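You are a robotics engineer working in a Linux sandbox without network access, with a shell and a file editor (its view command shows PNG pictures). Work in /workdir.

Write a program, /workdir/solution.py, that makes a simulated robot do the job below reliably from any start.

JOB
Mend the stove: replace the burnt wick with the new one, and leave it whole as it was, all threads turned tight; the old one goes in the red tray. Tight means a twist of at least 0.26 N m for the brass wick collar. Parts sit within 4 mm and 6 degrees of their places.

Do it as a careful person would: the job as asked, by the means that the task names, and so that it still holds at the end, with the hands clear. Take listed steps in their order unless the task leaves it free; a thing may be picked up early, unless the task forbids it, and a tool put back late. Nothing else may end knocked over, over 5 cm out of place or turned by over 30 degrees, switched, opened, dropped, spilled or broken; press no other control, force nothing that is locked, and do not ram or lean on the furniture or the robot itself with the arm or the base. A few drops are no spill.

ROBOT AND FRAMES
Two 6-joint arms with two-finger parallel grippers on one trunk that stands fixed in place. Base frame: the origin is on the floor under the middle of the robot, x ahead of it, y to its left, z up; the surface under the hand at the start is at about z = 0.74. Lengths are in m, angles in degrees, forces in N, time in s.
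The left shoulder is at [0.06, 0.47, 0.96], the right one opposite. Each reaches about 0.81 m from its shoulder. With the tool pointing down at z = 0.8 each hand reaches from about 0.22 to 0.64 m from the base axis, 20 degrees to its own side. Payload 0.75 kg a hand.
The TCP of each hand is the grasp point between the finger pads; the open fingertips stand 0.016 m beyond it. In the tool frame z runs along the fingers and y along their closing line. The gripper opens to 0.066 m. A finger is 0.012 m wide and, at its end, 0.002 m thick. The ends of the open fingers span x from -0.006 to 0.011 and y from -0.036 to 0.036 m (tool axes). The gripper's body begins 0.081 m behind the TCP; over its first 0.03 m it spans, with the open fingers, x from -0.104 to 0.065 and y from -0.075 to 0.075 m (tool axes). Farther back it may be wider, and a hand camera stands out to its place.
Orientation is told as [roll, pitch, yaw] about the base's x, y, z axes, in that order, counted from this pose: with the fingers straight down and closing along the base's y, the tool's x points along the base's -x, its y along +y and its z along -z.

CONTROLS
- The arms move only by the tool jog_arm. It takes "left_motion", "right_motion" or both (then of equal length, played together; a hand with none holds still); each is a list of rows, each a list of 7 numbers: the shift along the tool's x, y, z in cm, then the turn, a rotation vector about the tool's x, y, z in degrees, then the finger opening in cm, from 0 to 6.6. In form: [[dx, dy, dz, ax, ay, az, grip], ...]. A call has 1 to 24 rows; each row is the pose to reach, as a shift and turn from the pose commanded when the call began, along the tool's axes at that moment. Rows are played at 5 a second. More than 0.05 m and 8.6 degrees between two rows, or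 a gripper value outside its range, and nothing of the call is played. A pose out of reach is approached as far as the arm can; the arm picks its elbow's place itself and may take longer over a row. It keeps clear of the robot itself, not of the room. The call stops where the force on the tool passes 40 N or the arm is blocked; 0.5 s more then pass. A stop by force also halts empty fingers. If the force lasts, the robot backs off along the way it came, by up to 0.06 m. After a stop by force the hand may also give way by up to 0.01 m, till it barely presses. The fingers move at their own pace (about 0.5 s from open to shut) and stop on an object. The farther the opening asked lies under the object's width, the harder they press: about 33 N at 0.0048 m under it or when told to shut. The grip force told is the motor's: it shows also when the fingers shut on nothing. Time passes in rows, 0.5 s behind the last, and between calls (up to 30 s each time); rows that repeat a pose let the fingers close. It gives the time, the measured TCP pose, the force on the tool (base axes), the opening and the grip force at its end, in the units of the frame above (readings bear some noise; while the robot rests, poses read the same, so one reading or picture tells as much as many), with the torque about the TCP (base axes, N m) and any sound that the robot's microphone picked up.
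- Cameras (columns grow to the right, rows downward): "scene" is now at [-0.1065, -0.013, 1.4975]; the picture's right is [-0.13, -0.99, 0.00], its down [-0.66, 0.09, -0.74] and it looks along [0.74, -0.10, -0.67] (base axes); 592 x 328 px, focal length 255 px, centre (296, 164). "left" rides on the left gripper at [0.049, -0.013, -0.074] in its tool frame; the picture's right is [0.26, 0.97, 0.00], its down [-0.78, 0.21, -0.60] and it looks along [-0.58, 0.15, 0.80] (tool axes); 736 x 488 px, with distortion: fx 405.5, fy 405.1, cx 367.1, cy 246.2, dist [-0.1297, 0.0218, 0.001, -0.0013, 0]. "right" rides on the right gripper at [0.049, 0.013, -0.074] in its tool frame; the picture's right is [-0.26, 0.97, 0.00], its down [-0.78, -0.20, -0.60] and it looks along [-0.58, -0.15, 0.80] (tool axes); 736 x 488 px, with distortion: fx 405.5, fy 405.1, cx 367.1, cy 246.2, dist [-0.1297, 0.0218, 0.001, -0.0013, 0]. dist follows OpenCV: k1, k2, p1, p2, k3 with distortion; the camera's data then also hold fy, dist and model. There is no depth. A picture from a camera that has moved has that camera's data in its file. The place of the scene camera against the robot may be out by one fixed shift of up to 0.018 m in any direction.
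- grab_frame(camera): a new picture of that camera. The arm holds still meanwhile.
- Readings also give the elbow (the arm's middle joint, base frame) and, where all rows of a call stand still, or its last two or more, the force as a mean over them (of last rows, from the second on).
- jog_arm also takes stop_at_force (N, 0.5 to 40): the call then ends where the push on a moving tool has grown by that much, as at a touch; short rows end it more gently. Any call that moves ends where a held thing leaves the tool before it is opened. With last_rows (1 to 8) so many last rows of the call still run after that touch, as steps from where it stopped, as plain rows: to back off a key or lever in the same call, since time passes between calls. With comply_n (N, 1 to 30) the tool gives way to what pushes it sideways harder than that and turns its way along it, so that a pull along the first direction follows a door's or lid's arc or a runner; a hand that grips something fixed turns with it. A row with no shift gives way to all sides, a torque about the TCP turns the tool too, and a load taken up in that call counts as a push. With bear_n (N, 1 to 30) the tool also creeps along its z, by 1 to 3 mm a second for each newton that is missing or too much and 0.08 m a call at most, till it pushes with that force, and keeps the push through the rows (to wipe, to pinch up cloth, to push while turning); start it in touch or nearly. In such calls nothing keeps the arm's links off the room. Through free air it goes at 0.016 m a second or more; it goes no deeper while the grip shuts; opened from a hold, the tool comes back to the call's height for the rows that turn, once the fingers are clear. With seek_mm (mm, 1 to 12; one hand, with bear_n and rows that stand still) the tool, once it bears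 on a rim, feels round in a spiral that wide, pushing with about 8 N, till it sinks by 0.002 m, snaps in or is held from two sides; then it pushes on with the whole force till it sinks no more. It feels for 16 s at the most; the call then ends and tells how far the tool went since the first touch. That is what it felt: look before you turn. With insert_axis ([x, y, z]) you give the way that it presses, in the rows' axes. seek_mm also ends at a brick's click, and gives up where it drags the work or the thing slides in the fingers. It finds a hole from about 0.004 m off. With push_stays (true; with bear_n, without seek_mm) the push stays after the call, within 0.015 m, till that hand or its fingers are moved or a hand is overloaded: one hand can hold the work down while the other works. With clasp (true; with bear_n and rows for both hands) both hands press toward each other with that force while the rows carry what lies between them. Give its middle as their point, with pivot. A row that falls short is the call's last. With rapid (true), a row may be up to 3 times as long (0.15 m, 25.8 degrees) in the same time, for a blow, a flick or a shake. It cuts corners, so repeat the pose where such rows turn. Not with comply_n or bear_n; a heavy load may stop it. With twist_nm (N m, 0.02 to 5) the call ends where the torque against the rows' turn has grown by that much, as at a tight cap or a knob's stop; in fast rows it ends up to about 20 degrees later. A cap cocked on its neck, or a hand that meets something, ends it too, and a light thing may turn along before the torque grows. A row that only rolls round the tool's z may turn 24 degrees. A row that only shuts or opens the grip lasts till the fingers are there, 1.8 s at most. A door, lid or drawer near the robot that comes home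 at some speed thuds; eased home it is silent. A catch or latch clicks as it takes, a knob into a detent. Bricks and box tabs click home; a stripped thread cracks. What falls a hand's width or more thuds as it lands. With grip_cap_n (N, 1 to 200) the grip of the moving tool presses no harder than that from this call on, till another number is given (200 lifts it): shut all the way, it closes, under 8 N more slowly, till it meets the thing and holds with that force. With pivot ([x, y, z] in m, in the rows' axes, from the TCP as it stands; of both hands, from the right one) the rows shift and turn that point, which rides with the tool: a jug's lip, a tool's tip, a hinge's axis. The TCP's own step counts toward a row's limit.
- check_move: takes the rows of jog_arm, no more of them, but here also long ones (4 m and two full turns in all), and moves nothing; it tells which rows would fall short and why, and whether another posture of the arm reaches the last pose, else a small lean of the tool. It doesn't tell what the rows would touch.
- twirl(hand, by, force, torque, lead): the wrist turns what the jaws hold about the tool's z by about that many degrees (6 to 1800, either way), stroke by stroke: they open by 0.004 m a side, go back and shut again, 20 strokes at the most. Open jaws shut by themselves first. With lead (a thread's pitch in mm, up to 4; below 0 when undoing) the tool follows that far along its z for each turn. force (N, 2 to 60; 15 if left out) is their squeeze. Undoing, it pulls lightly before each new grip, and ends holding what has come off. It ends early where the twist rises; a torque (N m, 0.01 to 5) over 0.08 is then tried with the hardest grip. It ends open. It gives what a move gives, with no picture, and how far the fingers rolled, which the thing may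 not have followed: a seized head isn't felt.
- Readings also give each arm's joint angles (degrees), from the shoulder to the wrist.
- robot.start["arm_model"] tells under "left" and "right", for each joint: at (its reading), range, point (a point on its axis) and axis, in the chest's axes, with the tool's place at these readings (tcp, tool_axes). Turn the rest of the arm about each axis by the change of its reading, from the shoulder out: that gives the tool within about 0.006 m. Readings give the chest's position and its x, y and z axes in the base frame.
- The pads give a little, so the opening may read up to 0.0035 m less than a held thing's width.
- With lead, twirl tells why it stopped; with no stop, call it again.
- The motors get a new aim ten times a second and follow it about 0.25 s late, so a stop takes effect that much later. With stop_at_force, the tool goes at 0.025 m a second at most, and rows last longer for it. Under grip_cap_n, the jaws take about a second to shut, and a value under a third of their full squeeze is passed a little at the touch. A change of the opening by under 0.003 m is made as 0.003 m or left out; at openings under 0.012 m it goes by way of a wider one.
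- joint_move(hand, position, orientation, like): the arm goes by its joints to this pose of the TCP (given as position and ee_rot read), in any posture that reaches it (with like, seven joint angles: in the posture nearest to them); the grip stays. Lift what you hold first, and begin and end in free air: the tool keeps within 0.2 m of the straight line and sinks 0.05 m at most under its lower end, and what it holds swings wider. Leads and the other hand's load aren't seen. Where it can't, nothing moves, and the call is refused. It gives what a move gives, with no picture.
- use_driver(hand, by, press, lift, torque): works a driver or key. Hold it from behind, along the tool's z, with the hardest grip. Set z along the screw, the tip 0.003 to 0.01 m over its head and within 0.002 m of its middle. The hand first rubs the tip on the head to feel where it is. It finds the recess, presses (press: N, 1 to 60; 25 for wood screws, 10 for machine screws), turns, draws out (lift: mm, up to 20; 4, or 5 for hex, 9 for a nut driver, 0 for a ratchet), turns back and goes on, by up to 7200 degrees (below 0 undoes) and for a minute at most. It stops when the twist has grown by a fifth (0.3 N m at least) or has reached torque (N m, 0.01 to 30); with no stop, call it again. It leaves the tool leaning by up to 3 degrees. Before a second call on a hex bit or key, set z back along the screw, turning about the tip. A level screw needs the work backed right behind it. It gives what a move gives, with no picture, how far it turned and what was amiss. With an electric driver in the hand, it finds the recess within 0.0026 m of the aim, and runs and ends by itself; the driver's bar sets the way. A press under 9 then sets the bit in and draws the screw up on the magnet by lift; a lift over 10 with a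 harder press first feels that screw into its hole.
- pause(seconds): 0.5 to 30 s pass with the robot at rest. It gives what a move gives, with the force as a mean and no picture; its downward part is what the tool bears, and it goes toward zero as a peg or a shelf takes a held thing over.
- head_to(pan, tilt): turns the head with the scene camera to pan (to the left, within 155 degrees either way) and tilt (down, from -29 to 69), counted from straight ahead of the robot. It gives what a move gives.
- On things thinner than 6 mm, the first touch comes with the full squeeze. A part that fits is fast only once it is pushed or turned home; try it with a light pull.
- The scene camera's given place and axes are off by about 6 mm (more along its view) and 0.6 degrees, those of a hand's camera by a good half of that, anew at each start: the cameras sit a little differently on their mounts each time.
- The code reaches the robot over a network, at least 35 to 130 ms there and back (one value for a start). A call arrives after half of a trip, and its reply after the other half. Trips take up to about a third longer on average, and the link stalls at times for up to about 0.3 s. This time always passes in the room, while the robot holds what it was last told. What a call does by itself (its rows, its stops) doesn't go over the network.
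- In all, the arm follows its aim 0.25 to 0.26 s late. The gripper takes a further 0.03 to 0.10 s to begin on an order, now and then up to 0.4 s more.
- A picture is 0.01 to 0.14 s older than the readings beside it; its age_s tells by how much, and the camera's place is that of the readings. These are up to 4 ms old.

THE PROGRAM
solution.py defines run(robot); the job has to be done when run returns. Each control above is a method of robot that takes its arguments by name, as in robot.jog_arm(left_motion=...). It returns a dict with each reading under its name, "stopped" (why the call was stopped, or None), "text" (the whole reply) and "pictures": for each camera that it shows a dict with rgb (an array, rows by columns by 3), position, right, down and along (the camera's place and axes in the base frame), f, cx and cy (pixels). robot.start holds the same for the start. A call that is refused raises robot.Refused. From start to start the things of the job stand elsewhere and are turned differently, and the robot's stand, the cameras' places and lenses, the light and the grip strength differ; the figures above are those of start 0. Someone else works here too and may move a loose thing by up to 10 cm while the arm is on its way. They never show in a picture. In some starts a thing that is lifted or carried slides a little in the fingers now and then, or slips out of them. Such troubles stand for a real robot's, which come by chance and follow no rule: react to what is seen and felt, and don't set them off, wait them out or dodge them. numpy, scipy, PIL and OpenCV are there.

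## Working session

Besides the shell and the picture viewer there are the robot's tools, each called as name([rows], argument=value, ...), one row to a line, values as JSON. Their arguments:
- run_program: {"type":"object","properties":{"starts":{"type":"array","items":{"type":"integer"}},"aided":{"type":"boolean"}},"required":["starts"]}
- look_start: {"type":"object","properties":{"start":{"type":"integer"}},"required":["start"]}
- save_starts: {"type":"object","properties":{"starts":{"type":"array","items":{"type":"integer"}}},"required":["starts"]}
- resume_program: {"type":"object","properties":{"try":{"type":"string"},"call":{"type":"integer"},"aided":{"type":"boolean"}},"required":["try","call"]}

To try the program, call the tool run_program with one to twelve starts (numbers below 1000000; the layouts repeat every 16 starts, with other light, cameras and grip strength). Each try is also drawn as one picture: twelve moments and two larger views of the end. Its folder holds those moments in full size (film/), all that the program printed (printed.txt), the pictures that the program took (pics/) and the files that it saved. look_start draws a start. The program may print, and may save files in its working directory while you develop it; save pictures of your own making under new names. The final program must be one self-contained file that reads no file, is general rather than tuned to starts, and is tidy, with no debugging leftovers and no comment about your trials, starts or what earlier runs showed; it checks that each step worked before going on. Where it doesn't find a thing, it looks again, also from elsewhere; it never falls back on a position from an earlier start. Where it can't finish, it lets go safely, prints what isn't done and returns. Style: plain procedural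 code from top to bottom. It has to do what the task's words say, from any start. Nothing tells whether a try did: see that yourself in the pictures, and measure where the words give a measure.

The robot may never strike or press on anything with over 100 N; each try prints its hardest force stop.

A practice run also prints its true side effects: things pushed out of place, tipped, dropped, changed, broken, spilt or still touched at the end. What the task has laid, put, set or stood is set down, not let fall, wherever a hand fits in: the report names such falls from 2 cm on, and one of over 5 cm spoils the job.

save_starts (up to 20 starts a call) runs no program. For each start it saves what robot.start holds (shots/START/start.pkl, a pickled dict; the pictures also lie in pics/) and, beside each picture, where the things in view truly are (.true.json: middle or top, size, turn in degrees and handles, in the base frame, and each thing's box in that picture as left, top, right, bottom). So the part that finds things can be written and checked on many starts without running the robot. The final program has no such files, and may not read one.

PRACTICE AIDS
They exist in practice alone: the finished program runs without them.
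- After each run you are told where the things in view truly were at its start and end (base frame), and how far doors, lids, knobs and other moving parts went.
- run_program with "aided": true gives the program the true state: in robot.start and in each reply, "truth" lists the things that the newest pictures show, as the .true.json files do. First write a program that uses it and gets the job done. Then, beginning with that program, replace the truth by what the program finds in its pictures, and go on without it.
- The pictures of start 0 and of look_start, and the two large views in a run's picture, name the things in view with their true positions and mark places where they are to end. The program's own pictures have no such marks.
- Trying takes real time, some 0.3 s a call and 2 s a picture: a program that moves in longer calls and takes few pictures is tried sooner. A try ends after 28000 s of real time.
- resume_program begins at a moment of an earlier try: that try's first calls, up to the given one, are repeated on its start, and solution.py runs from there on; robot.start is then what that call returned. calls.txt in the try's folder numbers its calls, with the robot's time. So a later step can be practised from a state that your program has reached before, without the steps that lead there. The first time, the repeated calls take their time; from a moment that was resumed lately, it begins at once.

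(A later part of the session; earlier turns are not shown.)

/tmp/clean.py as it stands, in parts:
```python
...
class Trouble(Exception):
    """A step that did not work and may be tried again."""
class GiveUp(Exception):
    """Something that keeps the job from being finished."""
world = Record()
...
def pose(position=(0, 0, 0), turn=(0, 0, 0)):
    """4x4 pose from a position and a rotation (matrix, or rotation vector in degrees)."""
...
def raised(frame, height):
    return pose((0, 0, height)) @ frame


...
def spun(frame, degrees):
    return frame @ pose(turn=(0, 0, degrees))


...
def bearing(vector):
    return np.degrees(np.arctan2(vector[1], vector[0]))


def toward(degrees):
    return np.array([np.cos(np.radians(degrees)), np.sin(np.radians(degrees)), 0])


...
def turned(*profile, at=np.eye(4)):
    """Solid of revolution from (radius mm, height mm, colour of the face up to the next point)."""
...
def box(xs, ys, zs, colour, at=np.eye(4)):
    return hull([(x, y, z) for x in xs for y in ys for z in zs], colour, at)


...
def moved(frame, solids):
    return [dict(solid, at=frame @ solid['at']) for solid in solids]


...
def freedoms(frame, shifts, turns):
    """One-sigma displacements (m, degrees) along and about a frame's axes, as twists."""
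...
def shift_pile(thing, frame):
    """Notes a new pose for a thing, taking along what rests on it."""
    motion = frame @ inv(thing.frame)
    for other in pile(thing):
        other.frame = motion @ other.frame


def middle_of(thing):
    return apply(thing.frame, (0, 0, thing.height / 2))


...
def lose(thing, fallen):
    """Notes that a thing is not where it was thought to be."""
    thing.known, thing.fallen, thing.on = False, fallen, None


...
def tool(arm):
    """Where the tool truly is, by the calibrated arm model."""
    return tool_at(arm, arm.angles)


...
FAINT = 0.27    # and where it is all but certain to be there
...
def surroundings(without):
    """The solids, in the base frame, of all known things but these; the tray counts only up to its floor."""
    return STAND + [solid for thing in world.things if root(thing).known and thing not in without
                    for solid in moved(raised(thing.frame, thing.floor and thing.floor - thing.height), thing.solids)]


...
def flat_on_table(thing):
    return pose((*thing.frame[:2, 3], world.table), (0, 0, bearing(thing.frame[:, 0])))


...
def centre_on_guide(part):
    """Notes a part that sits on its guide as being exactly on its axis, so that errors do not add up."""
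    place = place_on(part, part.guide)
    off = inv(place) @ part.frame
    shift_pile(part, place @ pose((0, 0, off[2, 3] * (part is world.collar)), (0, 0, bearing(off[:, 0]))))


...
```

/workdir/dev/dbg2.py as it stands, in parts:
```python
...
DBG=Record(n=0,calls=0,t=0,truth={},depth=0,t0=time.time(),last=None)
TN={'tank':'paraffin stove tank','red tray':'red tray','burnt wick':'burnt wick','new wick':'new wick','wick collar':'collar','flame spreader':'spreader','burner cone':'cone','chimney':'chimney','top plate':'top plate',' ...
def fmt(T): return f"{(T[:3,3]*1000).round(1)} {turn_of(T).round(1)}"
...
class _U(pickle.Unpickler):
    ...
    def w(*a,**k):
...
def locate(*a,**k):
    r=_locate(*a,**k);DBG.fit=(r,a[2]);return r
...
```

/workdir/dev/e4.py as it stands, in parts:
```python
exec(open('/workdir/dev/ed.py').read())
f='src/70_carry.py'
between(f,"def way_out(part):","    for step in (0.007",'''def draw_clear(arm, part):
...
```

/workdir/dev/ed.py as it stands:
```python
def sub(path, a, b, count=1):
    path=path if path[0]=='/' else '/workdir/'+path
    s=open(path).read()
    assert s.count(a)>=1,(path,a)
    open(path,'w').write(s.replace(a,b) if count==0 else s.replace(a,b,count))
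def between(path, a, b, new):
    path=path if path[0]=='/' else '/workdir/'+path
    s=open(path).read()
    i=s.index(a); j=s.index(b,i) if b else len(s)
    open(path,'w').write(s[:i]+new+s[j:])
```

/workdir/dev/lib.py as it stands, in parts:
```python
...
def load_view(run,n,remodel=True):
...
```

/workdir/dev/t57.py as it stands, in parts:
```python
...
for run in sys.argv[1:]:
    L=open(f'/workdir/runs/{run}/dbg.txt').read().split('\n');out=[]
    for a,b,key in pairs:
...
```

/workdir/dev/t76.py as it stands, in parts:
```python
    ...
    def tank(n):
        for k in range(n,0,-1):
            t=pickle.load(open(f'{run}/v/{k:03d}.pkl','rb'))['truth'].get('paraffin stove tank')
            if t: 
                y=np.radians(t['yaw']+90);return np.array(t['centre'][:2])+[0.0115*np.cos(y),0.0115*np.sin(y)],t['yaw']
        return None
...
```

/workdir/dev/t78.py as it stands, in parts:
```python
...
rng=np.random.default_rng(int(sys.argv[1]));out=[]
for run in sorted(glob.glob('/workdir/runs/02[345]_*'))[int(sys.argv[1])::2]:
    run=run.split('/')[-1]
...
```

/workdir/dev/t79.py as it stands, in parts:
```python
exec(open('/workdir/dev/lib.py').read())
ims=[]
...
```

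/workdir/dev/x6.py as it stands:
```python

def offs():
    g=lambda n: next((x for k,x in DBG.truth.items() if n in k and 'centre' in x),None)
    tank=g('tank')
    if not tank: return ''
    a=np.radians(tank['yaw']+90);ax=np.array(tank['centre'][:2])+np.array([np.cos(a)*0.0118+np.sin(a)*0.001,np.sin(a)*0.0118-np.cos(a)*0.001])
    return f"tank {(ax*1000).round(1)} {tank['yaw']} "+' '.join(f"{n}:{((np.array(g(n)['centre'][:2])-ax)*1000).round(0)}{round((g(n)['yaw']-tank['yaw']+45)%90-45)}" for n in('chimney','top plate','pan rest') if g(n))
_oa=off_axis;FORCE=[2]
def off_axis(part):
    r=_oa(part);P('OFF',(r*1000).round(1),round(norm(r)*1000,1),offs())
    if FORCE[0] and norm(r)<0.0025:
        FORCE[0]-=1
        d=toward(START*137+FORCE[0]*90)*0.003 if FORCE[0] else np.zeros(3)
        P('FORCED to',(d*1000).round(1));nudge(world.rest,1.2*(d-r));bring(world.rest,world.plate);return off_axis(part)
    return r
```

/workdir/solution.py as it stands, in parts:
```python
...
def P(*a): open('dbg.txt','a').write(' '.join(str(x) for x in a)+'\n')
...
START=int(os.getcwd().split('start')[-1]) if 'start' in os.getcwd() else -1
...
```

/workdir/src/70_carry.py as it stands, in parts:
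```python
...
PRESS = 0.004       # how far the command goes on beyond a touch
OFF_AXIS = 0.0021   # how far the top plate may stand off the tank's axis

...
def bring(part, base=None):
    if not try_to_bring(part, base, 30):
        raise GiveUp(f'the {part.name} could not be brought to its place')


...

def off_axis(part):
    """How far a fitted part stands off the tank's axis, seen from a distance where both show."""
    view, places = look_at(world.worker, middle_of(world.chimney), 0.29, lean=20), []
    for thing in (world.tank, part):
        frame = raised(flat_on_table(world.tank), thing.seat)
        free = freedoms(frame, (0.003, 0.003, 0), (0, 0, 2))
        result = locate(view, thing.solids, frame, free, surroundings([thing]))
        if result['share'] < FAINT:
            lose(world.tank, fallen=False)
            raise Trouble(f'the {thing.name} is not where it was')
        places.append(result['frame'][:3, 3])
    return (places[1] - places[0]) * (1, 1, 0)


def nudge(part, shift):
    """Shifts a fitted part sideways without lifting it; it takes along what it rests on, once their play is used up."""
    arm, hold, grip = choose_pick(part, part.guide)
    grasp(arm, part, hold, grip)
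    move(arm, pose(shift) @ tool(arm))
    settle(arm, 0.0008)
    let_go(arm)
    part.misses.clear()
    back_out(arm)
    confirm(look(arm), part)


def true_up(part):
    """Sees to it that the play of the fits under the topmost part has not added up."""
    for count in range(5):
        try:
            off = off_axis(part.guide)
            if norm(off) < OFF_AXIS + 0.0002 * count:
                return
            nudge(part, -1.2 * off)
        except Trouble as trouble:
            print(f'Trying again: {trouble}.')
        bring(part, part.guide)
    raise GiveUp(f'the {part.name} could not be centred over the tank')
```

View /workdir/pics/m.png

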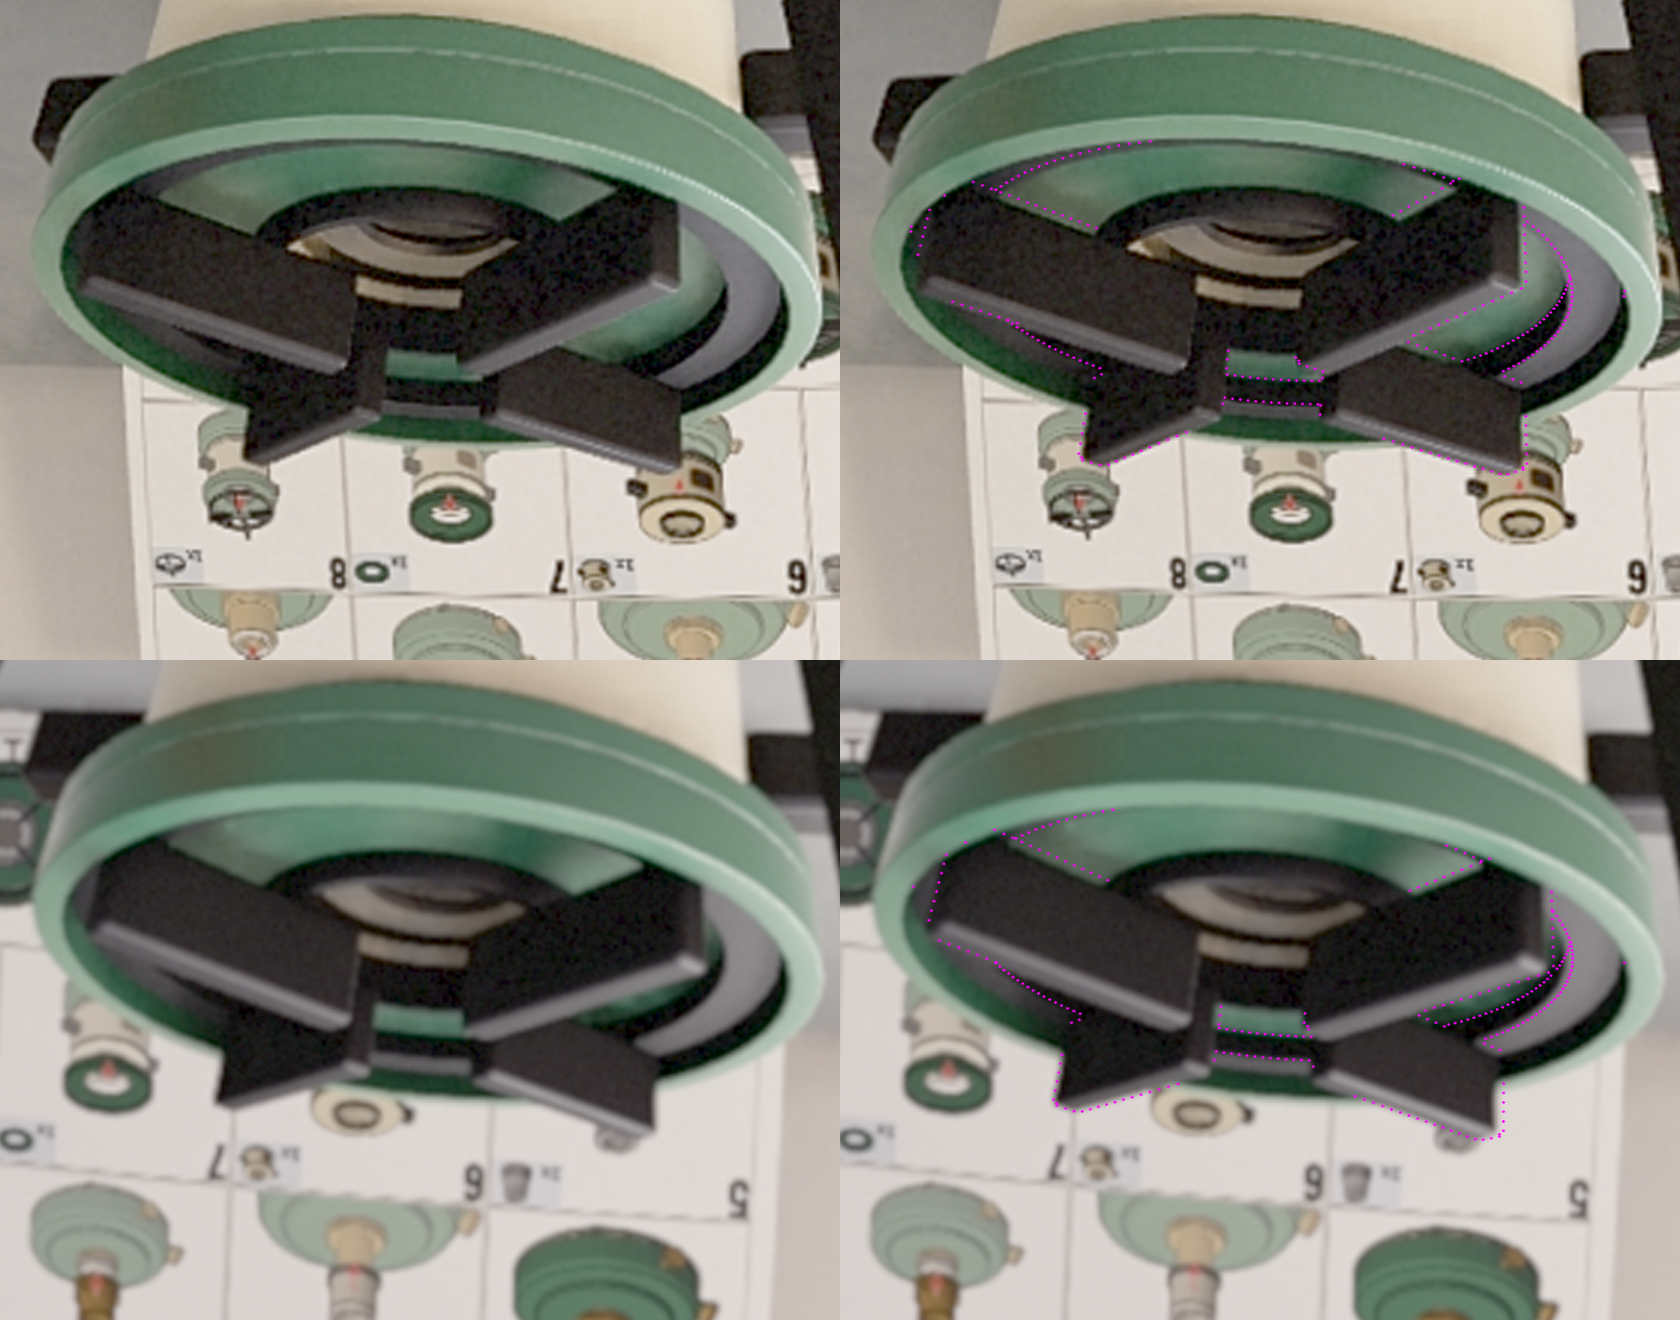

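```bash
cd /workdir && export OMP_NUM_THREADS=1 OPENBLAS_NUM_THREADS=1 && cat > dev/t80.py <<'E'
exec(open('/workdir/dev/lib.py').read())
def apart(v,part,under):
    pl=[];sh=[]
    for t in (under,part):
        f=raised(flat_on_table(world.tank),t.seat)
        res=locate(v,t.solids,f,freedoms(f,(0.003,0.003,0),(0,0,2)),surroundings([t]));pl.append(res['frame'][:2,3]);sh.append(res['share'])
    return np.r_[(pl[1]-pl[0])*1000,sh]
if sys.argv[1]=='near':
    for run in sorted(glob.glob('/workdir/runs/037_*')):
        run=run.split('/')[-1];txt=open(f'/workdir/runs/{run}/dbg.txt').read();txt=txt[txt.index('\ntrue_up'):]
        for n in [int(l.split()[1]) for l in txt.split('\n') if l.strip().startswith('look')]:
            v=load_view(run,n);T=v['truth'];g=lambda n: next((np.array(x['centre'][:2]) for k,x in T.items() if n in k),np.full(2,np.nan))
            print(run,n,'dist %.2f'%norm(v['pose'][:3,3]-middle_of(world.rest)),apart(v,world.rest,world.plate).round(2),'truth',((g('pan rest')-g('top plate'))*1000).round())
else:
    rng=np.random.default_rng(0);out=[]
    for run in sorted(glob.glob('/workdir/runs/02[345]_*')):
        run=run.split('/')[-1]
        load_view(run,8);A=world.arms['left'];cal=(A.offsets.copy(),A.shift.copy(),A.mount.copy());tank=world.tank.frame.copy();table=world.table
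        if not A.calibrated: continue
        v=load_view(run,4);A=world.arms['left'];A.offsets,A.shift,A.mount=cal;world.table=table
        v['pose']=tool(A)@A.mount
        for k in range(2):
            shift_pile(world.tank,pose(0.003*toward(rng.uniform(0,360)))@spun(tank,rng.normal()*1.5));out.append(apart(v,world.rest,world.plate))
    a=np.array(out);print('view 4',a.mean(0),a.std(0),np.sort(norm(a[:,:2],axis=1))[-5:],a.min(0))
E
(python dev/t80.py near > /tmp/a.txt & python dev/t80.py far > /tmp/b.txt; wait); cat /tmp/a.txt /tmp/b.txt
```

```text
037_start14 70 dist 0.26 [ 1.19 -0.5   0.73  0.5 ] truth [-1.  1.]
037_start14 71 dist 0.16 [ 0.78 -0.76  0.58  0.52] truth [-1.  1.]
037_start14 72 dist 0.15 [-0.45 -1.28  0.54  0.56] truth [-2. -1.]
037_start14 73 dist 0.26 [ 0.24 -1.34  0.75  0.49] truth [-2. -1.]
037_start14 74 dist 0.16 [-0.51 -1.32  0.6   0.53] truth [-2. -1.]
037_start14 75 dist 0.15 [ 0.79 -2.25  0.62  0.47] truth [ 0. -1.]
037_start14 76 dist 0.26 [ 1.34 -2.    0.74  0.47] truth [ 0. -1.]
037_start17 70 dist 0.26 [ 3.52 -0.06  0.83  0.67] truth [1. 0.]
037_start17 71 dist 0.15 [ 2.2  -0.13  0.66  0.46] truth [1. 0.]
037_start17 72 dist 0.15 [ 0.48 -2.53  0.65  0.41] truth [-1. -2.]
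037_start17 73 dist 0.26 [ 0.56 -2.23  0.82  0.6 ] truth [-1. -2.]
037_start17 74 dist 0.15 [ 0.55 -2.47  0.62  0.46] truth [-1. -2.]
037_start17 75 dist 0.15 [ 0.39 -1.97  0.47  0.41] truth [ 0. -1.]
037_start17 76 dist 0.26 [ 1.95 -1.94  0.81  0.62] truth [ 0. -1.]
037_start18 70 dist 0.26 [ 3.03 -1.07  0.86  0.6 ] truth [1. 0.]
037_start18 71 dist 0.15 [ 2.22 -0.74  0.45  0.54] truth [1. 0.]
037_start18 72 dist 0.15 [1.66 0.83 0.61 0.45] truth [0. 2.]
037_start18 73 dist 0.26 [0.33 0.55 0.75 0.46] truth [0. 2.]
037_start18 74 dist 0.15 [1.67 0.88 0.67 0.45] truth [0. 2.]
037_start18 75 dist 0.14 [0.98 0.44 0.57 0.48] truth [0. 1.]
037_start18 76 dist 0.26 [1.03 0.35 0.86 0.55] truth [0. 1.]
037_start24 71 dist 0.26 [-0.41  0.11  0.71  0.53] truth [1. 1.]
037_start24 72 dist 0.15 [ 1.09 -0.31  0.73  0.43] truth [1. 1.]
037_start24 73 dist 0.15 [0.18 0.25 0.68 0.46] truth [-1.  1.]
037_start24 74 dist 0.26 [-1.07  0.53  0.7   0.6 ] truth [-1.  1.]
037_start24 75 dist 0.15 [0.05 0.22 0.78 0.44] truth [-1.  1.]
037_start24 76 dist 0.15 [ 1.49 -1.7   0.84  0.37] truth [0. 0.]
037_start24 77 dist 0.26 [ 2.77 -1.58  0.71  0.6 ] truth [0. 0.]
037_start31 84 dist 0.26 [1.75 0.81 0.83 0.68] truth [-1.  1.]
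037_start31 85 dist 0.15 [0.44 0.57 0.6  0.5 ] truth [-1.  1.]
037_start31 86 dist 0.15 [1.24 0.45 0.76 0.44] truth [1. 2.]
037_start31 87 dist 0.26 [2.84 0.7  0.81 0.62] truth [1. 2.]
037_start31 88 dist 0.15 [1.24 0.58 0.7  0.47] truth [1. 2.]
037_start31 89 dist 0.15 [ 1.62 -0.11  0.6   0.46] truth [1. 0.]
037_start31 90 dist 0.26 [2.89 0.09 0.79 0.63] truth [1. 0.]
037_start38 70 dist 0.26 [0.3  0.24 0.78 0.62] truth [-2.  1.]
037_start38 71 dist 0.15 [-0.81  0.04  0.56  0.44] truth [-2.  1.]
037_start38 72 dist 0.15 [ 0.12 -2.2   0.76  0.44] truth [-1. -1.]
037_start38 73 dist 0.15 [ 0.32 -2.31  0.54  0.44] truth [-1. -1.]
037_start38 74 dist 0.12 [3.51 2.76 0.64 0.23] truth [-1.  1.]
037_start38 75 dist 0.15 [ 1.23 -0.16  0.67  0.43] truth [0. 0.]
037_start38 76 dist 0.26 [ 2.43 -0.04  0.82  0.61] truth [0. 0.]
037_start38 77 dist 0.15 [ 1.18 -0.21  0.67  0.41] truth [0. 0.]
037_start38 78 dist 0.15 [0.63 0.26 0.75 0.41] truth [0. 1.]
037_start38 79 dist 0.26 [1.78 0.29 0.8  0.64] truth [0. 1.]
view 4 [ 0.2086 -0.1103  0.7971  0.4494] [0.436  0.4812 0.0495 0.0361] [1.1206 1.1746 1.1928 1.1994 1.2618] [-0.5393 -1.0968  0.6739  0.3747]
```

```bash
cd /workdir && export OMP_NUM_THREADS=1 OPENBLAS_NUM_THREADS=1 && cat > dev/t81.py <<'E'
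exec(open('/workdir/dev/lib.py').read())
def model(top=186.4,ring=165.4,rin=65,rout=75.6,b0=19.3,b1=74.2,hw=3.8):
    return moved(pose((0,0,-0.159)),[turned((rout,159,'black'),(rout,ring,'slate'),(rin,ring,'black'),(rin,159))]+[box((b0,b1),(-hw,hw),(ring,top),'black',pose(turn=(0,0,45+90*k))) for k in range(4)])
V=[{},dict(top=187.2),dict(ring=166.4),dict(rin=66),dict(rin=64),dict(rout=74.3),dict(b0=20.3),dict(b1=73.2),dict(hw=3.3),dict(hw=4.2),dict(top=187.2,ring=166.4,rout=74.3),dict(top=185.6)][int(sys.argv[1])::2]
R={}
for run in sorted(glob.glob('/workdir/runs/02[345]_*'))[::4]:
    run=run.split('/')[-1]
    load_view(run,8);A=world.arms['left'];cal=(A.offsets.copy(),A.shift.copy(),A.mount.copy());tank=world.tank.frame.copy();table=world.table
    if not A.calibrated: continue
    for n in range(3,9):
        v=load_view(run,n);A=world.arms['left'];A.offsets,A.shift,A.mount=cal;world.table=table;v['pose']=tool(A)@A.mount;shift_pile(world.tank,tank);w=world
        f=raised(flat_on_table(w.tank),w.plate.seat);p=locate(v,w.plate.solids,f,freedoms(f,(0.003,0.003,0),(0,0,2)),surroundings([w.plate]))['frame'][:2,3]
        ax=pose(turn=(0,0,-bearing(tank[:3,3]-v['pose'][:3,3])))[:2,:2]
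        for k,kw in enumerate(V):
            f=raised(flat_on_table(w.tank),w.rest.seat);r=locate(v,model(**kw),f,freedoms(f,(0.003,0.003,0),(0,0,2)),surroundings([w.rest]))
            R.setdefault((k,n),[]).append(np.r_[ax@(r['frame'][:2,3]-p)*1000,r['share']])
for k,kw in enumerate(V): print(' '.join('(%5.2f %5.2f|%.2f %.2f)'%(*np.mean(R[k,n],0),np.std(R[k,n],0)[0]) for n in range(3,9)),kw)
E
(python dev/t81.py 0 > /tmp/a.txt & python dev/t81.py 1 > /tmp/b.txt; wait); cat /tmp/a.txt /tmp/b.txt
```

```text
( 1.32  0.33|0.55 0.17) (-0.17 -0.04|0.49 0.10) ( 2.31 -0.26|0.64 0.33) ( 1.28 -0.05|0.62 0.13) ( 1.17  0.23|0.59 0.14) ( 1.31 -0.13|0.45 0.11) {}
( 0.41  0.55|0.55 0.11) (-0.34 -0.31|0.48 0.32) ( 1.06 -0.59|0.69 0.21) ( 0.39 -0.01|0.62 0.10) ( 0.20  0.45|0.61 0.12) ( 1.58 -0.21|0.37 0.37) {'ring': 166.4}
( 0.38 -0.26|0.57 0.15) ( 0.45 -0.08|0.60 0.20) ( 1.42  0.05|0.61 0.43) ( 0.25 -0.01|0.62 0.11) ( 0.29 -0.02|0.62 0.11) ( 0.66 -0.06|0.44 0.67) {'rin': 64}
( 1.33  0.27|0.55 0.17) (-0.21 -0.03|0.48 0.15) ( 2.25 -0.25|0.63 0.38) ( 1.27  0.03|0.61 0.14) ( 1.14  0.26|0.58 0.19) ( 1.31 -0.13|0.46 0.11) {'b0': 20.3}
( 1.35  0.28|0.60 0.15) ( 0.49  0.04|0.57 0.22) ( 2.25 -0.16|0.67 0.25) ( 1.27 -0.01|0.64 0.12) ( 1.13  0.18|0.65 0.15) ( 1.34 -0.09|0.44 0.12) {'hw': 3.3}
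( 0.42  0.57|0.51 0.11) (-0.59  0.26|0.47 0.34) ( 0.91 -0.59|0.64 0.26) ( 0.42 -0.05|0.58 0.10) ( 0.08  0.57|0.55 0.16) ( 1.58 -0.30|0.36 0.38) {'top': 187.2, 'ring': 166.4, 'rout': 74.3}
( 1.25  0.39|0.52 0.16) (-0.29  0.11|0.46 0.42) ( 2.41 -0.27|0.59 0.29) ( 1.31 -0.02|0.58 0.12) ( 1.18  0.23|0.54 0.12) ( 1.29 -0.18|0.44 0.12) {'top': 187.2}
( 2.01  0.84|0.37 1.05) (-0.99 -0.05|0.34 0.29) ( 1.45 -1.12|0.50 1.12) ( 1.05 -0.11|0.39 1.49) ( 0.27  0.53|0.36 1.25) ( 1.83 -1.00|0.28 1.60) {'rin': 66}
( 1.33  0.33|0.55 0.18) (-0.15  0.10|0.49 0.17) ( 2.34 -0.23|0.65 0.32) ( 1.28 -0.02|0.62 0.12) ( 1.18  0.23|0.58 0.14) ( 1.30 -0.13|0.46 0.11) {'rout': 74.3}
( 1.29  0.32|0.56 0.16) (-0.08  0.01|0.49 0.22) ( 2.30 -0.28|0.63 0.31) ( 1.25 -0.03|0.61 0.14) ( 1.14  0.26|0.61 0.15) ( 1.30 -0.13|0.46 0.10) {'b1': 73.2}
( 1.27  0.33|0.52 0.18) (-0.23 -0.01|0.47 0.49) ( 2.35 -0.26|0.60 0.35) ( 1.23  0.03|0.57 0.17) ( 1.18  0.02|0.56 0.12) ( 1.33 -0.13|0.42 0.11) {'hw': 4.2}
( 1.31  0.29|0.58 0.17) ( 0.51 -0.02|0.52 0.26) ( 2.56 -0.25|0.67 0.26) ( 1.31 -0.04|0.64 0.12) ( 1.19  0.22|0.64 0.13) ( 1.30 -0.08|0.46 0.11) {'top': 185.6}
```

```bash
cd /workdir && export OMP_NUM_THREADS=1 OPENBLAS_NUM_THREADS=1 && sed -i 's/^V=.*/V=[dict(rin=a,ring=b,hw=3.4,top=185.9,b1=73.7) for a in (63.3,63.8,64.3) for b in (165.4,165.9,166.4,166.9)][int(sys.argv[1])::2]/' dev/t81.py && (python dev/t81.py 0 > /tmp/a.txt & python dev/t81.py 1 > /tmp/b.txt; wait); cat /tmp/a.txt /tmp/b.txt | cut -c1-170
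```

```text
( 0.97 -0.35|0.47 0.95) ( 1.10  0.00|0.48 0.12) ( 1.50  0.61|0.51 0.81) ( 1.68 -0.13|0.50 0.19) ( 1.59  0.06|0.52 0.24) ( 0.95 -0.28|0.37 0.89) {'rin': 63.3, 'ring': 165.
( 0.57 -0.10|0.52 0.89) ( 0.89  0.03|0.53 0.10) ( 0.55  0.57|0.52 1.17) ( 0.99 -0.01|0.52 0.12) ( 0.97  0.02|0.54 0.20) ( 0.74 -0.10|0.41 0.80) {'rin': 63.3, 'ring': 166.
( 0.83 -0.30|0.56 0.53) ( 0.97 -0.03|0.62 0.11) ( 1.69  0.28|0.60 0.40) ( 0.82 -0.05|0.57 0.68) ( 1.18  0.01|0.60 0.49) ( 0.89  0.06|0.43 0.57) {'rin': 63.8, 'ring': 165.
( 0.43 -0.23|0.58 0.62) ( 0.60 -0.06|0.64 0.12) ( 0.08  0.38|0.60 0.32) ( 0.51  0.00|0.57 0.35) ( 0.72 -0.01|0.62 0.24) ( 0.77  0.07|0.49 0.54) {'rin': 63.8, 'ring': 166.
( 0.78 -0.08|0.65 0.18) ( 0.71 -0.03|0.71 0.04) ( 1.96  0.18|0.66 0.34) ( 0.65  0.02|0.67 0.09) ( 0.72 -0.02|0.72 0.05) ( 0.80  0.01|0.49 0.32) {'rin': 64.3, 'ring': 165.
(-0.25  0.02|0.64 0.12) ( 0.13 -0.04|0.71 0.10) ( 0.32 -0.04|0.66 0.27) (-0.17  0.02|0.66 0.11) (-0.07  0.11|0.71 0.23) ( 0.51 -0.06|0.56 0.09) {'rin': 64.3, 'ring': 166.
( 0.97 -0.14|0.51 0.74) ( 1.00  0.09|0.51 0.14) ( 0.97  0.61|0.51 1.22) ( 1.41 -0.06|0.52 0.16) ( 1.27  0.05|0.54 0.24) ( 0.94 -0.10|0.39 0.87) {'rin': 63.3, 'ring': 165.
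( 0.15 -0.35|0.51 0.95) ( 0.70  0.00|0.52 0.20) (-1.09  0.61|0.51 0.44) ( 0.11 -0.07|0.47 0.54) ( 0.55 -0.17|0.51 0.38) ( 0.37  0.02|0.43 0.54) {'rin': 63.3, 'ring': 166.
( 0.82 -0.18|0.58 0.59) ( 0.83 -0.04|0.64 0.08) ( 1.11  0.40|0.61 0.58) ( 1.11 -0.00|0.57 0.15) ( 1.07  0.03|0.62 0.22) ( 1.03 -0.04|0.47 0.46) {'rin': 63.8, 'ring': 165.
(-0.89 -0.19|0.56 0.38) ( 0.10 -0.03|0.63 0.26) (-0.93  0.12|0.58 0.25) (-1.20  0.05|0.55 0.14) (-0.40 -0.04|0.60 0.42) ( 0.28 -0.10|0.49 0.47) {'rin': 63.8, 'ring': 166.
( 0.29 -0.08|0.65 0.16) ( 0.44 -0.03|0.72 0.10) ( 1.23  0.07|0.68 0.30) ( 0.30  0.02|0.68 0.10) ( 0.47  0.07|0.73 0.17) ( 0.70 -0.03|0.55 0.23) {'rin': 64.3, 'ring': 165.
(-0.63  0.09|0.60 0.14) (-0.12 -0.08|0.67 0.09) (-0.44 -0.12|0.62 0.32) (-0.65 -0.01|0.63 0.10) (-0.65  0.19|0.66 0.13) ( 0.59 -0.09|0.53 0.14) {'rin': 64.3, 'ring': 166.
```

```bash
cd /workdir && export OMP_NUM_THREADS=1 OPENBLAS_NUM_THREADS=1 && sed -i 's/^V=.*/V=[dict(rin=a,ring=b,hw=3.4,top=185.9,b1=73.7,rout=c) for a,b,c in ((64.5,166.2,75.6),(64.5,166.4,75.6),(64.7,166.2,75.6),(64.5,166.3,74.2))][int(sys.argv[1])::2]/' dev/t81.py && (python dev/t81.py 0 > /tmp/a.txt & python dev/t81.py 1 > /tmp/b.txt; wait); cat /tmp/a.txt /tmp/b.txt | cut -c1-230
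```

```text
( 0.11  0.10|0.65 0.11) ( 0.30 -0.01|0.70 0.07) ( 0.82 -0.12|0.69 0.23) ( 0.18  0.01|0.68 0.08) ( 0.14  0.10|0.72 0.07) ( 0.68 -0.10|0.54 0.09) {'rin': 64.5, 'ring': 166.2, 'hw': 3.4, 'top': 185.9, 'b1': 73.7, 'rout': 75.6}
( 0.39  0.25|0.63 0.14) ( 0.45  0.05|0.64 0.08) ( 1.01 -0.21|0.69 0.22) ( 0.35 -0.02|0.67 0.08) ( 0.31  0.07|0.70 0.09) ( 0.94 -0.08|0.48 0.18) {'rin': 64.7, 'ring': 166.2, 'hw': 3.4, 'top': 185.9, 'b1': 73.7, 'rout': 75.6}
(-0.02  0.14|0.64 0.13) ( 0.21 -0.01|0.68 0.06) ( 0.54 -0.16|0.68 0.23) ( 0.02 -0.04|0.67 0.08) (-0.02  0.11|0.71 0.07) ( 0.72 -0.11|0.53 0.11) {'rin': 64.5, 'ring': 166.4, 'hw': 3.4, 'top': 185.9, 'b1': 73.7, 'rout': 75.6}
( 0.03  0.11|0.65 0.12) ( 0.23 -0.01|0.70 0.05) ( 0.68 -0.14|0.69 0.22) ( 0.10 -0.01|0.67 0.08) ( 0.06  0.11|0.71 0.06) ( 0.69 -0.11|0.54 0.09) {'rin': 64.5, 'ring': 166.3, 'hw': 3.4, 'top': 185.9, 'b1': 73.7, 'rout': 74.2}
```

```bash
cd /workdir && export OMP_NUM_THREADS=1 OPENBLAS_NUM_THREADS=1 && python - <<'E'
import sys;sys.path.insert(0,'dev')
from ed import *
between('src/30_things.py','REST = [','TRAY = [','''REST = [turned((75.6, 159, 'black'), (75.6, 166.4, 'slate'), (64.4, 166.4, 'black'), (64.4, 159))] + [
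    box((19.3, 73.7), (-3.4, 3.4), (166.4, 185.9), 'black', pose(turn=(0, 0, 45 + 90 * k))) for k in range(4)]
''')
E
cat > dev/t82.py <<'E'
exec(open('/workdir/dev/lib.py').read())
E=[]
for run in sorted(glob.glob('/workdir/runs/'+sys.argv[1]+'_*')):
    run=run.split('/')[-1];txt=open(f'/workdir/runs/{run}/dbg.txt').read();txt=txt[txt.index('\ntrue_up'):]
    for n in [int(l.split()[1]) for l in txt.split('\n') if l.strip().startswith('look')]:
        v=load_view(run,n);T=v['truth']
        if norm(v['pose'][:3,3]-middle_of(world.rest))<0.2: continue
        g=lambda n: next((x for k,x in T.items() if n in k and 'centre' in x),None)
        tank=g('tank');a=np.radians(tank['yaw']+90);ax=np.array(tank['centre'][:2])+np.array([np.cos(a)*0.0118+np.sin(a)*0.001,np.sin(a)*0.0118-np.cos(a)*0.001])
        look_at=lambda *a,**k:v
        o=off_axis(world.rest)[:2]*1000;t=(np.array(g('pan rest')['centre'][:2])-ax)*1000;E.append(o-t)
        print(run,n,o.round(1),t.round(1),(o-t).round(1))
print(np.mean(E,0),np.std(E,0))
E
python dev/t82.py 037
```

```text
037_start14 70 [0.3 1.3] [-1.8  1.4] [ 2.  -0.1]
037_start14 73 [-1.3 -0.3] [-3.8 -0.6] [2.5 0.3]
037_start14 76 [-0.7 -2.1] [-1.8 -1.6] [ 1.1 -0.5]
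037_start17 70 [1.9 0.9] [1.2 0.2] [0.7 0.7]
037_start17 73 [ 0.6 -2.3] [-0.8 -2.8] [1.3 0.5]
037_start17 76 [ 0.3 -3. ] [-0.8 -2.8] [ 1.1 -0.2]
037_start18 70 [ 1.3 -0.5] [2.2 0.2] [-0.9 -0.7]
037_start18 73 [1.7 1.1] [2.2 2.2] [-0.5 -1.1]
037_start18 76 [0.9 2.2] [1.2 2.2] [-0.3 -0. ]
037_start24 71 [-1.1  1.7] [-0.8  2.2] [-0.4 -0.6]
037_start24 74 [-2.3  2.3] [-2.8  2.2] [0.5 0.1]
037_start24 77 [-0.9  0. ] [-0.8  0.2] [-0.1 -0.2]
037_start31 84 [-0.4  1.8] [-1.8  1. ] [1.4 0.8]
037_start31 87 [1.8 2.2] [1.2 2. ] [0.6 0.2]
037_start31 90 [2.5 1.5] [1.2 1. ] [1.3 0.5]
037_start38 70 [-1.5  2.4] [-1.7  2.6] [ 0.2 -0.3]
037_start38 76 [0.5 0.3] [ 0.3 -0.4] [0.3 0.7]
037_start38 79 [-0.   0.7] [0.3 0.6] [-0.3  0.1]
[0.5788 0.0118] [0.9011 0.5021]
```

```bash
cd /workdir && export OMP_NUM_THREADS=1 OPENBLAS_NUM_THREADS=1 && (python dev/t80.py near > /tmp/a.txt & python dev/t80.py far > /tmp/b.txt; wait); python - <<'E'
import re,numpy as np
A=[]
for l in open('/tmp/a.txt'):
    x=[float(s) for s in re.findall(r'-?\d+\.\d*',l)];A.append(x)
A=np.array(A);e=A[:,1:3]-A[:,5:7]
for m in (A[:,0]>0.2,(A[:,0]<0.2)&(A[:,0]>0.13)): print(m.sum(),e[m].mean(0),e[m].std(0),np.abs(e[m]).max(0),A[m,3:5].min(0))
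E
cat /tmp/b.txt
```

```text
18 [ 0.50777778 -0.28277778] [0.63777875 0.47504158] [1.94 1.03] [0.68 0.46]
26 [ 0.505      -0.35423077] [0.48534088 0.46810726] [1.14 1.24] [0.45 0.44]
view 4 [ 0.1103 -0.0251  0.7944  0.6593] [0.0628 0.0735 0.0489 0.0505] [0.2348 0.2368 0.2536 0.2721 0.3012] [-0.009  -0.2382  0.6738  0.5509]
```

```bash
cd /workdir && export OMP_NUM_THREADS=1 OPENBLAS_NUM_THREADS=1 && python - <<'E'
import sys;sys.path.insert(0,'dev')
from ed import *
between('src/70_carry.py','def off_axis(','def nudge(','''def off_axis(part, under, lean):
    """How far a fitted part stands off the axis of one below it, seen from a distance with this lean of the hand."""
    view, places = look_at(world.worker, middle_of(world.chimney), 0.29, lean=lean), []
    for thing in (under, part):
        frame = raised(flat_on_table(world.tank), thing.seat)
        free = freedoms(frame, (0.003, 0.003, 0), (0, 0, 2))
        result = locate(view, thing.solids, frame, free, surroundings([thing]))
        if result['share'] < FAINT:
            lose(world.tank, fallen=False)
            raise Trouble(f'the {thing.name} is not where it was')
        places.append(result['frame'][:3, 3])
    return places[1] - places[0] - (0, 0, part.seat - under.seat)


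''')
between('src/70_carry.py','def true_up(',None,'''def true_up(part):
    """Sees to it that the play of the fits under the topmost part has not added up."""
    for count in range(5):
        try:
            off = off_axis(part, part.guide, -5) + off_axis(part.guide, world.tank, 20)
            if norm(off) < OFF_AXIS + 0.0002 * count:
                return
            nudge(part, -off)
        except Trouble as trouble:
            print(f'Trying again: {trouble}.')
        bring(part, part.guide)
    raise GiveUp(f'the {part.name} could not be centred over the tank')


''')
sub('src/70_carry.py',"OFF_AXIS = 0.0021   # how far the top plate may stand off the tank's axis","OFF_AXIS = 0.0026   # how far the topmost part may stand off the tank's axis")
between('dev/x6.py','_oa=off_axis',None,'''_oa=off_axis;LAST=[0]
def off_axis(part,under,lean):
    r=_oa(part,under,lean)
    if lean<0: LAST[0]=r
    else: P('OFF rest-plate',(LAST[0]*1000).round(1),'plate',(r*1000).round(1),'sum',((r+LAST[0])*1000).round(1),round(norm(r+LAST[0])*1000,1),offs())
    return r
_tu=true_up
def true_up(part):
    _tu(part)
    for k in range(2):
        d=toward(START*137+k*150)*0.006;P('FORCED by',(d*1000).round(1))
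        try: nudge(part,d)
        except Trouble as t: P('!!',t)
        centre_on_guide(part);_tu(part)
''')
E
cat src/*.py > /tmp/clean.py && python dev/lint.py /tmp/clean.py; awk 'length>120' /tmp/clean.py; bash dev/mk.sh dev/x6.py; python -c "import ast;ast.parse(open('/workdir/solution.py').read())"; tail -50 src/70_carry.py
```

```text
unused top ['run']
attrs never read set()
    """Fits a part over another; where it does not go in, or has shifted the other, that one is seen to first."""
    for _ in range(4):
        if try_to_bring(part, part.guide, 9) and not is_missing(look(world.worker), under):
            return
        bring(part)
        lose(under, fallen=True)
        bring(under, under.guide)
    raise GiveUp(f'the {part.name} could not be fitted')


def off_axis(part, under, lean):
    """How far a fitted part stands off the axis of one below it, seen from a distance with this lean of the hand."""
    view, places = look_at(world.worker, middle_of(world.chimney), 0.29, lean=lean), []
    for thing in (under, part):
        frame = raised(flat_on_table(world.tank), thing.seat)
        free = freedoms(frame, (0.003, 0.003, 0), (0, 0, 2))
        result = locate(view, thing.solids, frame, free, surroundings([thing]))
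        if result['share'] < FAINT:
            lose(world.tank, fallen=False)
            raise Trouble(f'the {thing.name} is not where it was')
        places.append(result['frame'][:3, 3])
    return places[1] - places[0] - (0, 0, part.seat - under.seat)


def nudge(part, shift):
    """Shifts a fitted part sideways without lifting it; it takes along what it rests on, once their play is used up."""
    arm, hold, grip = choose_pick(part, part.guide)
    grasp(arm, part, hold, grip)
    move(arm, pose(shift) @ tool(arm))
    settle(arm, 0.0008)
    let_go(arm)
    part.misses.clear()
    back_out(arm)
    confirm(look(arm), part)


def true_up(part):
    """Sees to it that the play of the fits under the topmost part has not added up."""
    for count in range(5):
        try:
            off = off_axis(part, part.guide, -5) + off_axis(part.guide, world.tank, 20)
            if norm(off) < OFF_AXIS + 0.0002 * count:
                return
            nudge(part, -off)
        except Trouble as trouble:
            print(f'Trying again: {trouble}.')
        bring(part, part.guide)
    raise GiveUp(f'the {part.name} could not be centred over the tank')
```

run_program(starts=[14,16,15,30,22,29], aided=true)

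```text
start 14: the program ran to its end; ended at 1126 s after 556 calls; force stops 0; side effects: none; picture: runs/038_start14/film.png
truly, at the start (base frame, m): new wick middle [0.506, 0.081, 0.763], turned -32.0 degrees; stove chimney middle [0.55, 0.3, 0.85], turned -90.0 degrees; stove top plate middle [0.55, 0.3, 0.902], turned -90.0 degrees; iron pan rest middle [0.55, 0.3, 0.913], turned -90.0 degrees; stove scrap top [0.351, 0.054, 0.744], turned -48.0 degrees; paraffin stove tank middle [0.538, 0.301, 0.799], turned -90.0 degrees
truly, at the end (base frame, m): flame spreader middle [0.548, 0.298, 0.86], turned -93.0 degrees; burner cone middle [0.547, 0.298, 0.844], turned -95.0 degrees; stove chimney middle [0.546, 0.298, 0.85], turned -92.0 degrees; stove top plate middle [0.546, 0.297, 0.902], turned -93.0 degrees; iron pan rest middle [0.546, 0.299, 0.913], turned -88.0 degrees; burnt wick middle [0.35, 0.051, 0.767], turned -123.0 degrees; stove scrap top [0.353, 0.052, 0.744], turned -48.0 degrees; paraffin stove tank middle [0.536, 0.3, 0.799], turned -94.0 degrees
The stove is mended.

start 16: the program ran to its end; ended at 1230 s after 630 calls; force stops 0; side effects: none; picture: runs/038_start16/film.png
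truly, at the start (base frame, m): new wick middle [0.382, 0.047, 0.763], turned -6.0 degrees; flame spreader middle [0.55, 0.15, 0.86], turned -90.0 degrees; burner cone middle [0.55, 0.15, 0.844], turned -90.0 degrees; stove chimney middle [0.55, 0.15, 0.85], turned -90.0 degrees; stove top plate middle [0.55, 0.15, 0.902], turned -90.0 degrees; iron pan rest middle [0.55, 0.15, 0.913], turned -90.0 degrees; stove scrap top [0.544, -0.225, 0.744], turned -123.0 degrees; red tray middle [0.544, -0.225, 0.755], turned -123.0 degrees; paraffin stove tank middle [0.538, 0.151, 0.799], turned -90.0 degrees
truly, at the end (base frame, m): flame spreader middle [0.55, 0.152, 0.86], turned -91.0 degrees; burner cone middle [0.548, 0.153, 0.844], turned -91.0 degrees; stove chimney middle [0.547, 0.153, 0.85], turned -89.0 degrees; stove top plate middle [0.547, 0.153, 0.902], turned -88.0 degrees; iron pan rest middle [0.549, 0.153, 0.913], turned -91.0 degrees; burnt wick middle [0.544, -0.227, 0.767], turned -153.0 degrees; stove scrap top [0.546, -0.224, 0.744], turned -123.0 degrees; red tray middle [0.546, -0.224, 0.755], turned -123.0 degrees
The stove is mended.

start 15: the program ran to its end; ended at 1295 s after 642 calls; force stops 0; side effects: none; picture: runs/038_start15/film.png
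truly, at the start (base frame, m): new wick middle [0.612, 0.061, 0.763], turned -50.0 degrees; flame spreader middle [0.6, 0.25, 0.86], turned -90.0 degrees; burner cone middle [0.6, 0.25, 0.844], turned -90.0 degrees; stove chimney middle [0.6, 0.25, 0.85], turned -90.0 degrees; stove top plate middle [0.6, 0.25, 0.902], turned -90.0 degrees; iron pan rest middle [0.6, 0.25, 0.913], turned -90.0 degrees; stove scrap top [0.388, 0.103, 0.744], turned 79.0 degrees; red tray middle [0.388, 0.103, 0.755], turned 79.0 degrees; paraffin stove tank middle [0.589, 0.251, 0.799], turned -90.0 degrees
truly, at the end (base frame, m): flame spreader middle [0.596, 0.248, 0.86], turned -94.0 degrees; burner cone middle [0.597, 0.249, 0.844], turned -95.0 degrees; stove chimney middle [0.596, 0.247, 0.85], turned -95.0 degrees; stove top plate middle [0.595, 0.248, 0.902], turned -95.0 degrees; iron pan rest middle [0.595, 0.247, 0.913], turned -95.0 degrees; burnt wick middle [0.384, 0.103, 0.767], turned -117.0 degrees; stove scrap top [0.388, 0.103, 0.744], turned 79.0 degrees; paraffin stove tank middle [0.584, 0.25, 0.799], turned -95.0 degrees
Trying again: the pan rest slipped out of the fingers.
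Trying again: the pan rest slipped out of the fingers.
The stove is mended.

start 30: the program ran to its end; ended at 1009 s after 493 calls; force stops 0; side effects: none; picture: runs/038_start30/film.png
truly, at the start (base frame, m): new wick middle [0.506, 0.081, 0.763], turned -32.0 degrees; flame spreader middle [0.55, 0.3, 0.86], turned -90.0 degrees; burner cone middle [0.55, 0.3, 0.844], turned -90.0 degrees; stove chimney middle [0.55, 0.3, 0.85], turned -90.0 degrees; stove top plate middle [0.55, 0.3, 0.902], turned -90.0 degrees; iron pan rest middle [0.55, 0.3, 0.913], turned -90.0 degrees; stove scrap top [0.351, 0.054, 0.744], turned -48.0 degrees; red tray middle [0.351, 0.054, 0.755], turned -48.0 degrees
truly, at the end (base frame, m): flame spreader middle [0.548, 0.299, 0.86], turned -99.0 degrees; burner cone middle [0.548, 0.299, 0.844], turned -100.0 degrees; stove chimney middle [0.549, 0.297, 0.85], turned -93.0 degrees; stove top plate middle [0.548, 0.297, 0.902], turned -93.0 degrees; iron pan rest middle [0.547, 0.298, 0.913], turned -89.0 degrees; burnt wick middle [0.35, 0.054, 0.767], turned -134.0 degrees; stove scrap top [0.352, 0.054, 0.744], turned -48.0 degrees; paraffin stove tank middle [0.536, 0.3, 0.799], turned -94.0 degrees
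The stove is mended.

start 22: the program ran to its end; ended at 1067 s after 541 calls; force stops 0; side effects: none; picture: runs/038_start22/film.png
truly, at the start (base frame, m): new wick middle [0.599, 0.053, 0.763], turned 166.0 degrees; flame spreader middle [0.55, 0.2, 0.86], turned -90.0 degrees; burner cone middle [0.55, 0.2, 0.844], turned -90.0 degrees; stove chimney middle [0.55, 0.2, 0.85], turned -90.0 degrees; stove top plate middle [0.55, 0.2, 0.902], turned -90.0 degrees; iron pan rest middle [0.55, 0.2, 0.913], turned -90.0 degrees; stove scrap top [0.536, -0.078, 0.744], turned -57.0 degrees; paraffin stove tank middle [0.539, 0.201, 0.799], turned -90.0 degrees; red tray middle [0.536, -0.078, 0.755], turned -57.0 degrees
truly, at the end (base frame, m): flame spreader middle [0.544, 0.197, 0.86], turned -97.0 degrees; burner cone middle [0.543, 0.199, 0.844], turned -94.0 degrees; stove chimney middle [0.546, 0.197, 0.85], turned -94.0 degrees; stove top plate middle [0.546, 0.197, 0.902], turned -93.0 degrees; iron pan rest middle [0.545, 0.197, 0.913], turned -93.0 degrees; burnt wick middle [0.523, -0.065, 0.767], turned -109.0 degrees; stove scrap top [0.536, -0.078, 0.744], turned -57.0 degrees; paraffin stove tank middle [0.533, 0.2, 0.799], turned -95.0 degrees
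The stove is mended.

start 29: the program ran to its end; ended at 1028 s after 513 calls; force stops 0; side effects: none; picture: runs/038_start29/film.png
truly, at the start (base frame, m): new wick middle [0.582, 0.095, 0.763], turned 59.0 degrees; flame spreader middle [0.55, 0.25, 0.86], turned -90.0 degrees; burner cone middle [0.55, 0.25, 0.844], turned -90.0 degrees; stove chimney middle [0.55, 0.25, 0.85], turned -90.0 degrees; stove top plate middle [0.55, 0.25, 0.902], turned -90.0 degrees; iron pan rest middle [0.55, 0.25, 0.913], turned -90.0 degrees; stove scrap top [0.377, 0.055, 0.744], turned -91.0 degrees; red tray middle [0.377, 0.055, 0.755], turned -91.0 degrees; paraffin stove tank middle [0.539, 0.251, 0.799], turned -90.0 degrees
truly, at the end (base frame, m): flame spreader middle [0.551, 0.25, 0.86], turned -92.0 degrees; burner cone middle [0.551, 0.25, 0.844], turned -91.0 degrees; stove chimney middle [0.549, 0.251, 0.85], turned -91.0 degrees; stove top plate middle [0.549, 0.252, 0.902], turned -92.0 degrees; iron pan rest middle [0.55, 0.251, 0.913], turned -90.0 degrees; burnt wick middle [0.38, 0.051, 0.767], turned -127.0 degrees; stove scrap top [0.378, 0.055, 0.744], turned -91.0 degrees; paraffin stove tank middle [0.539, 0.252, 0.799], turned -92.0 degrees
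Trying again: the wick collar slipped out of the fingers.
The stove is mended.
```

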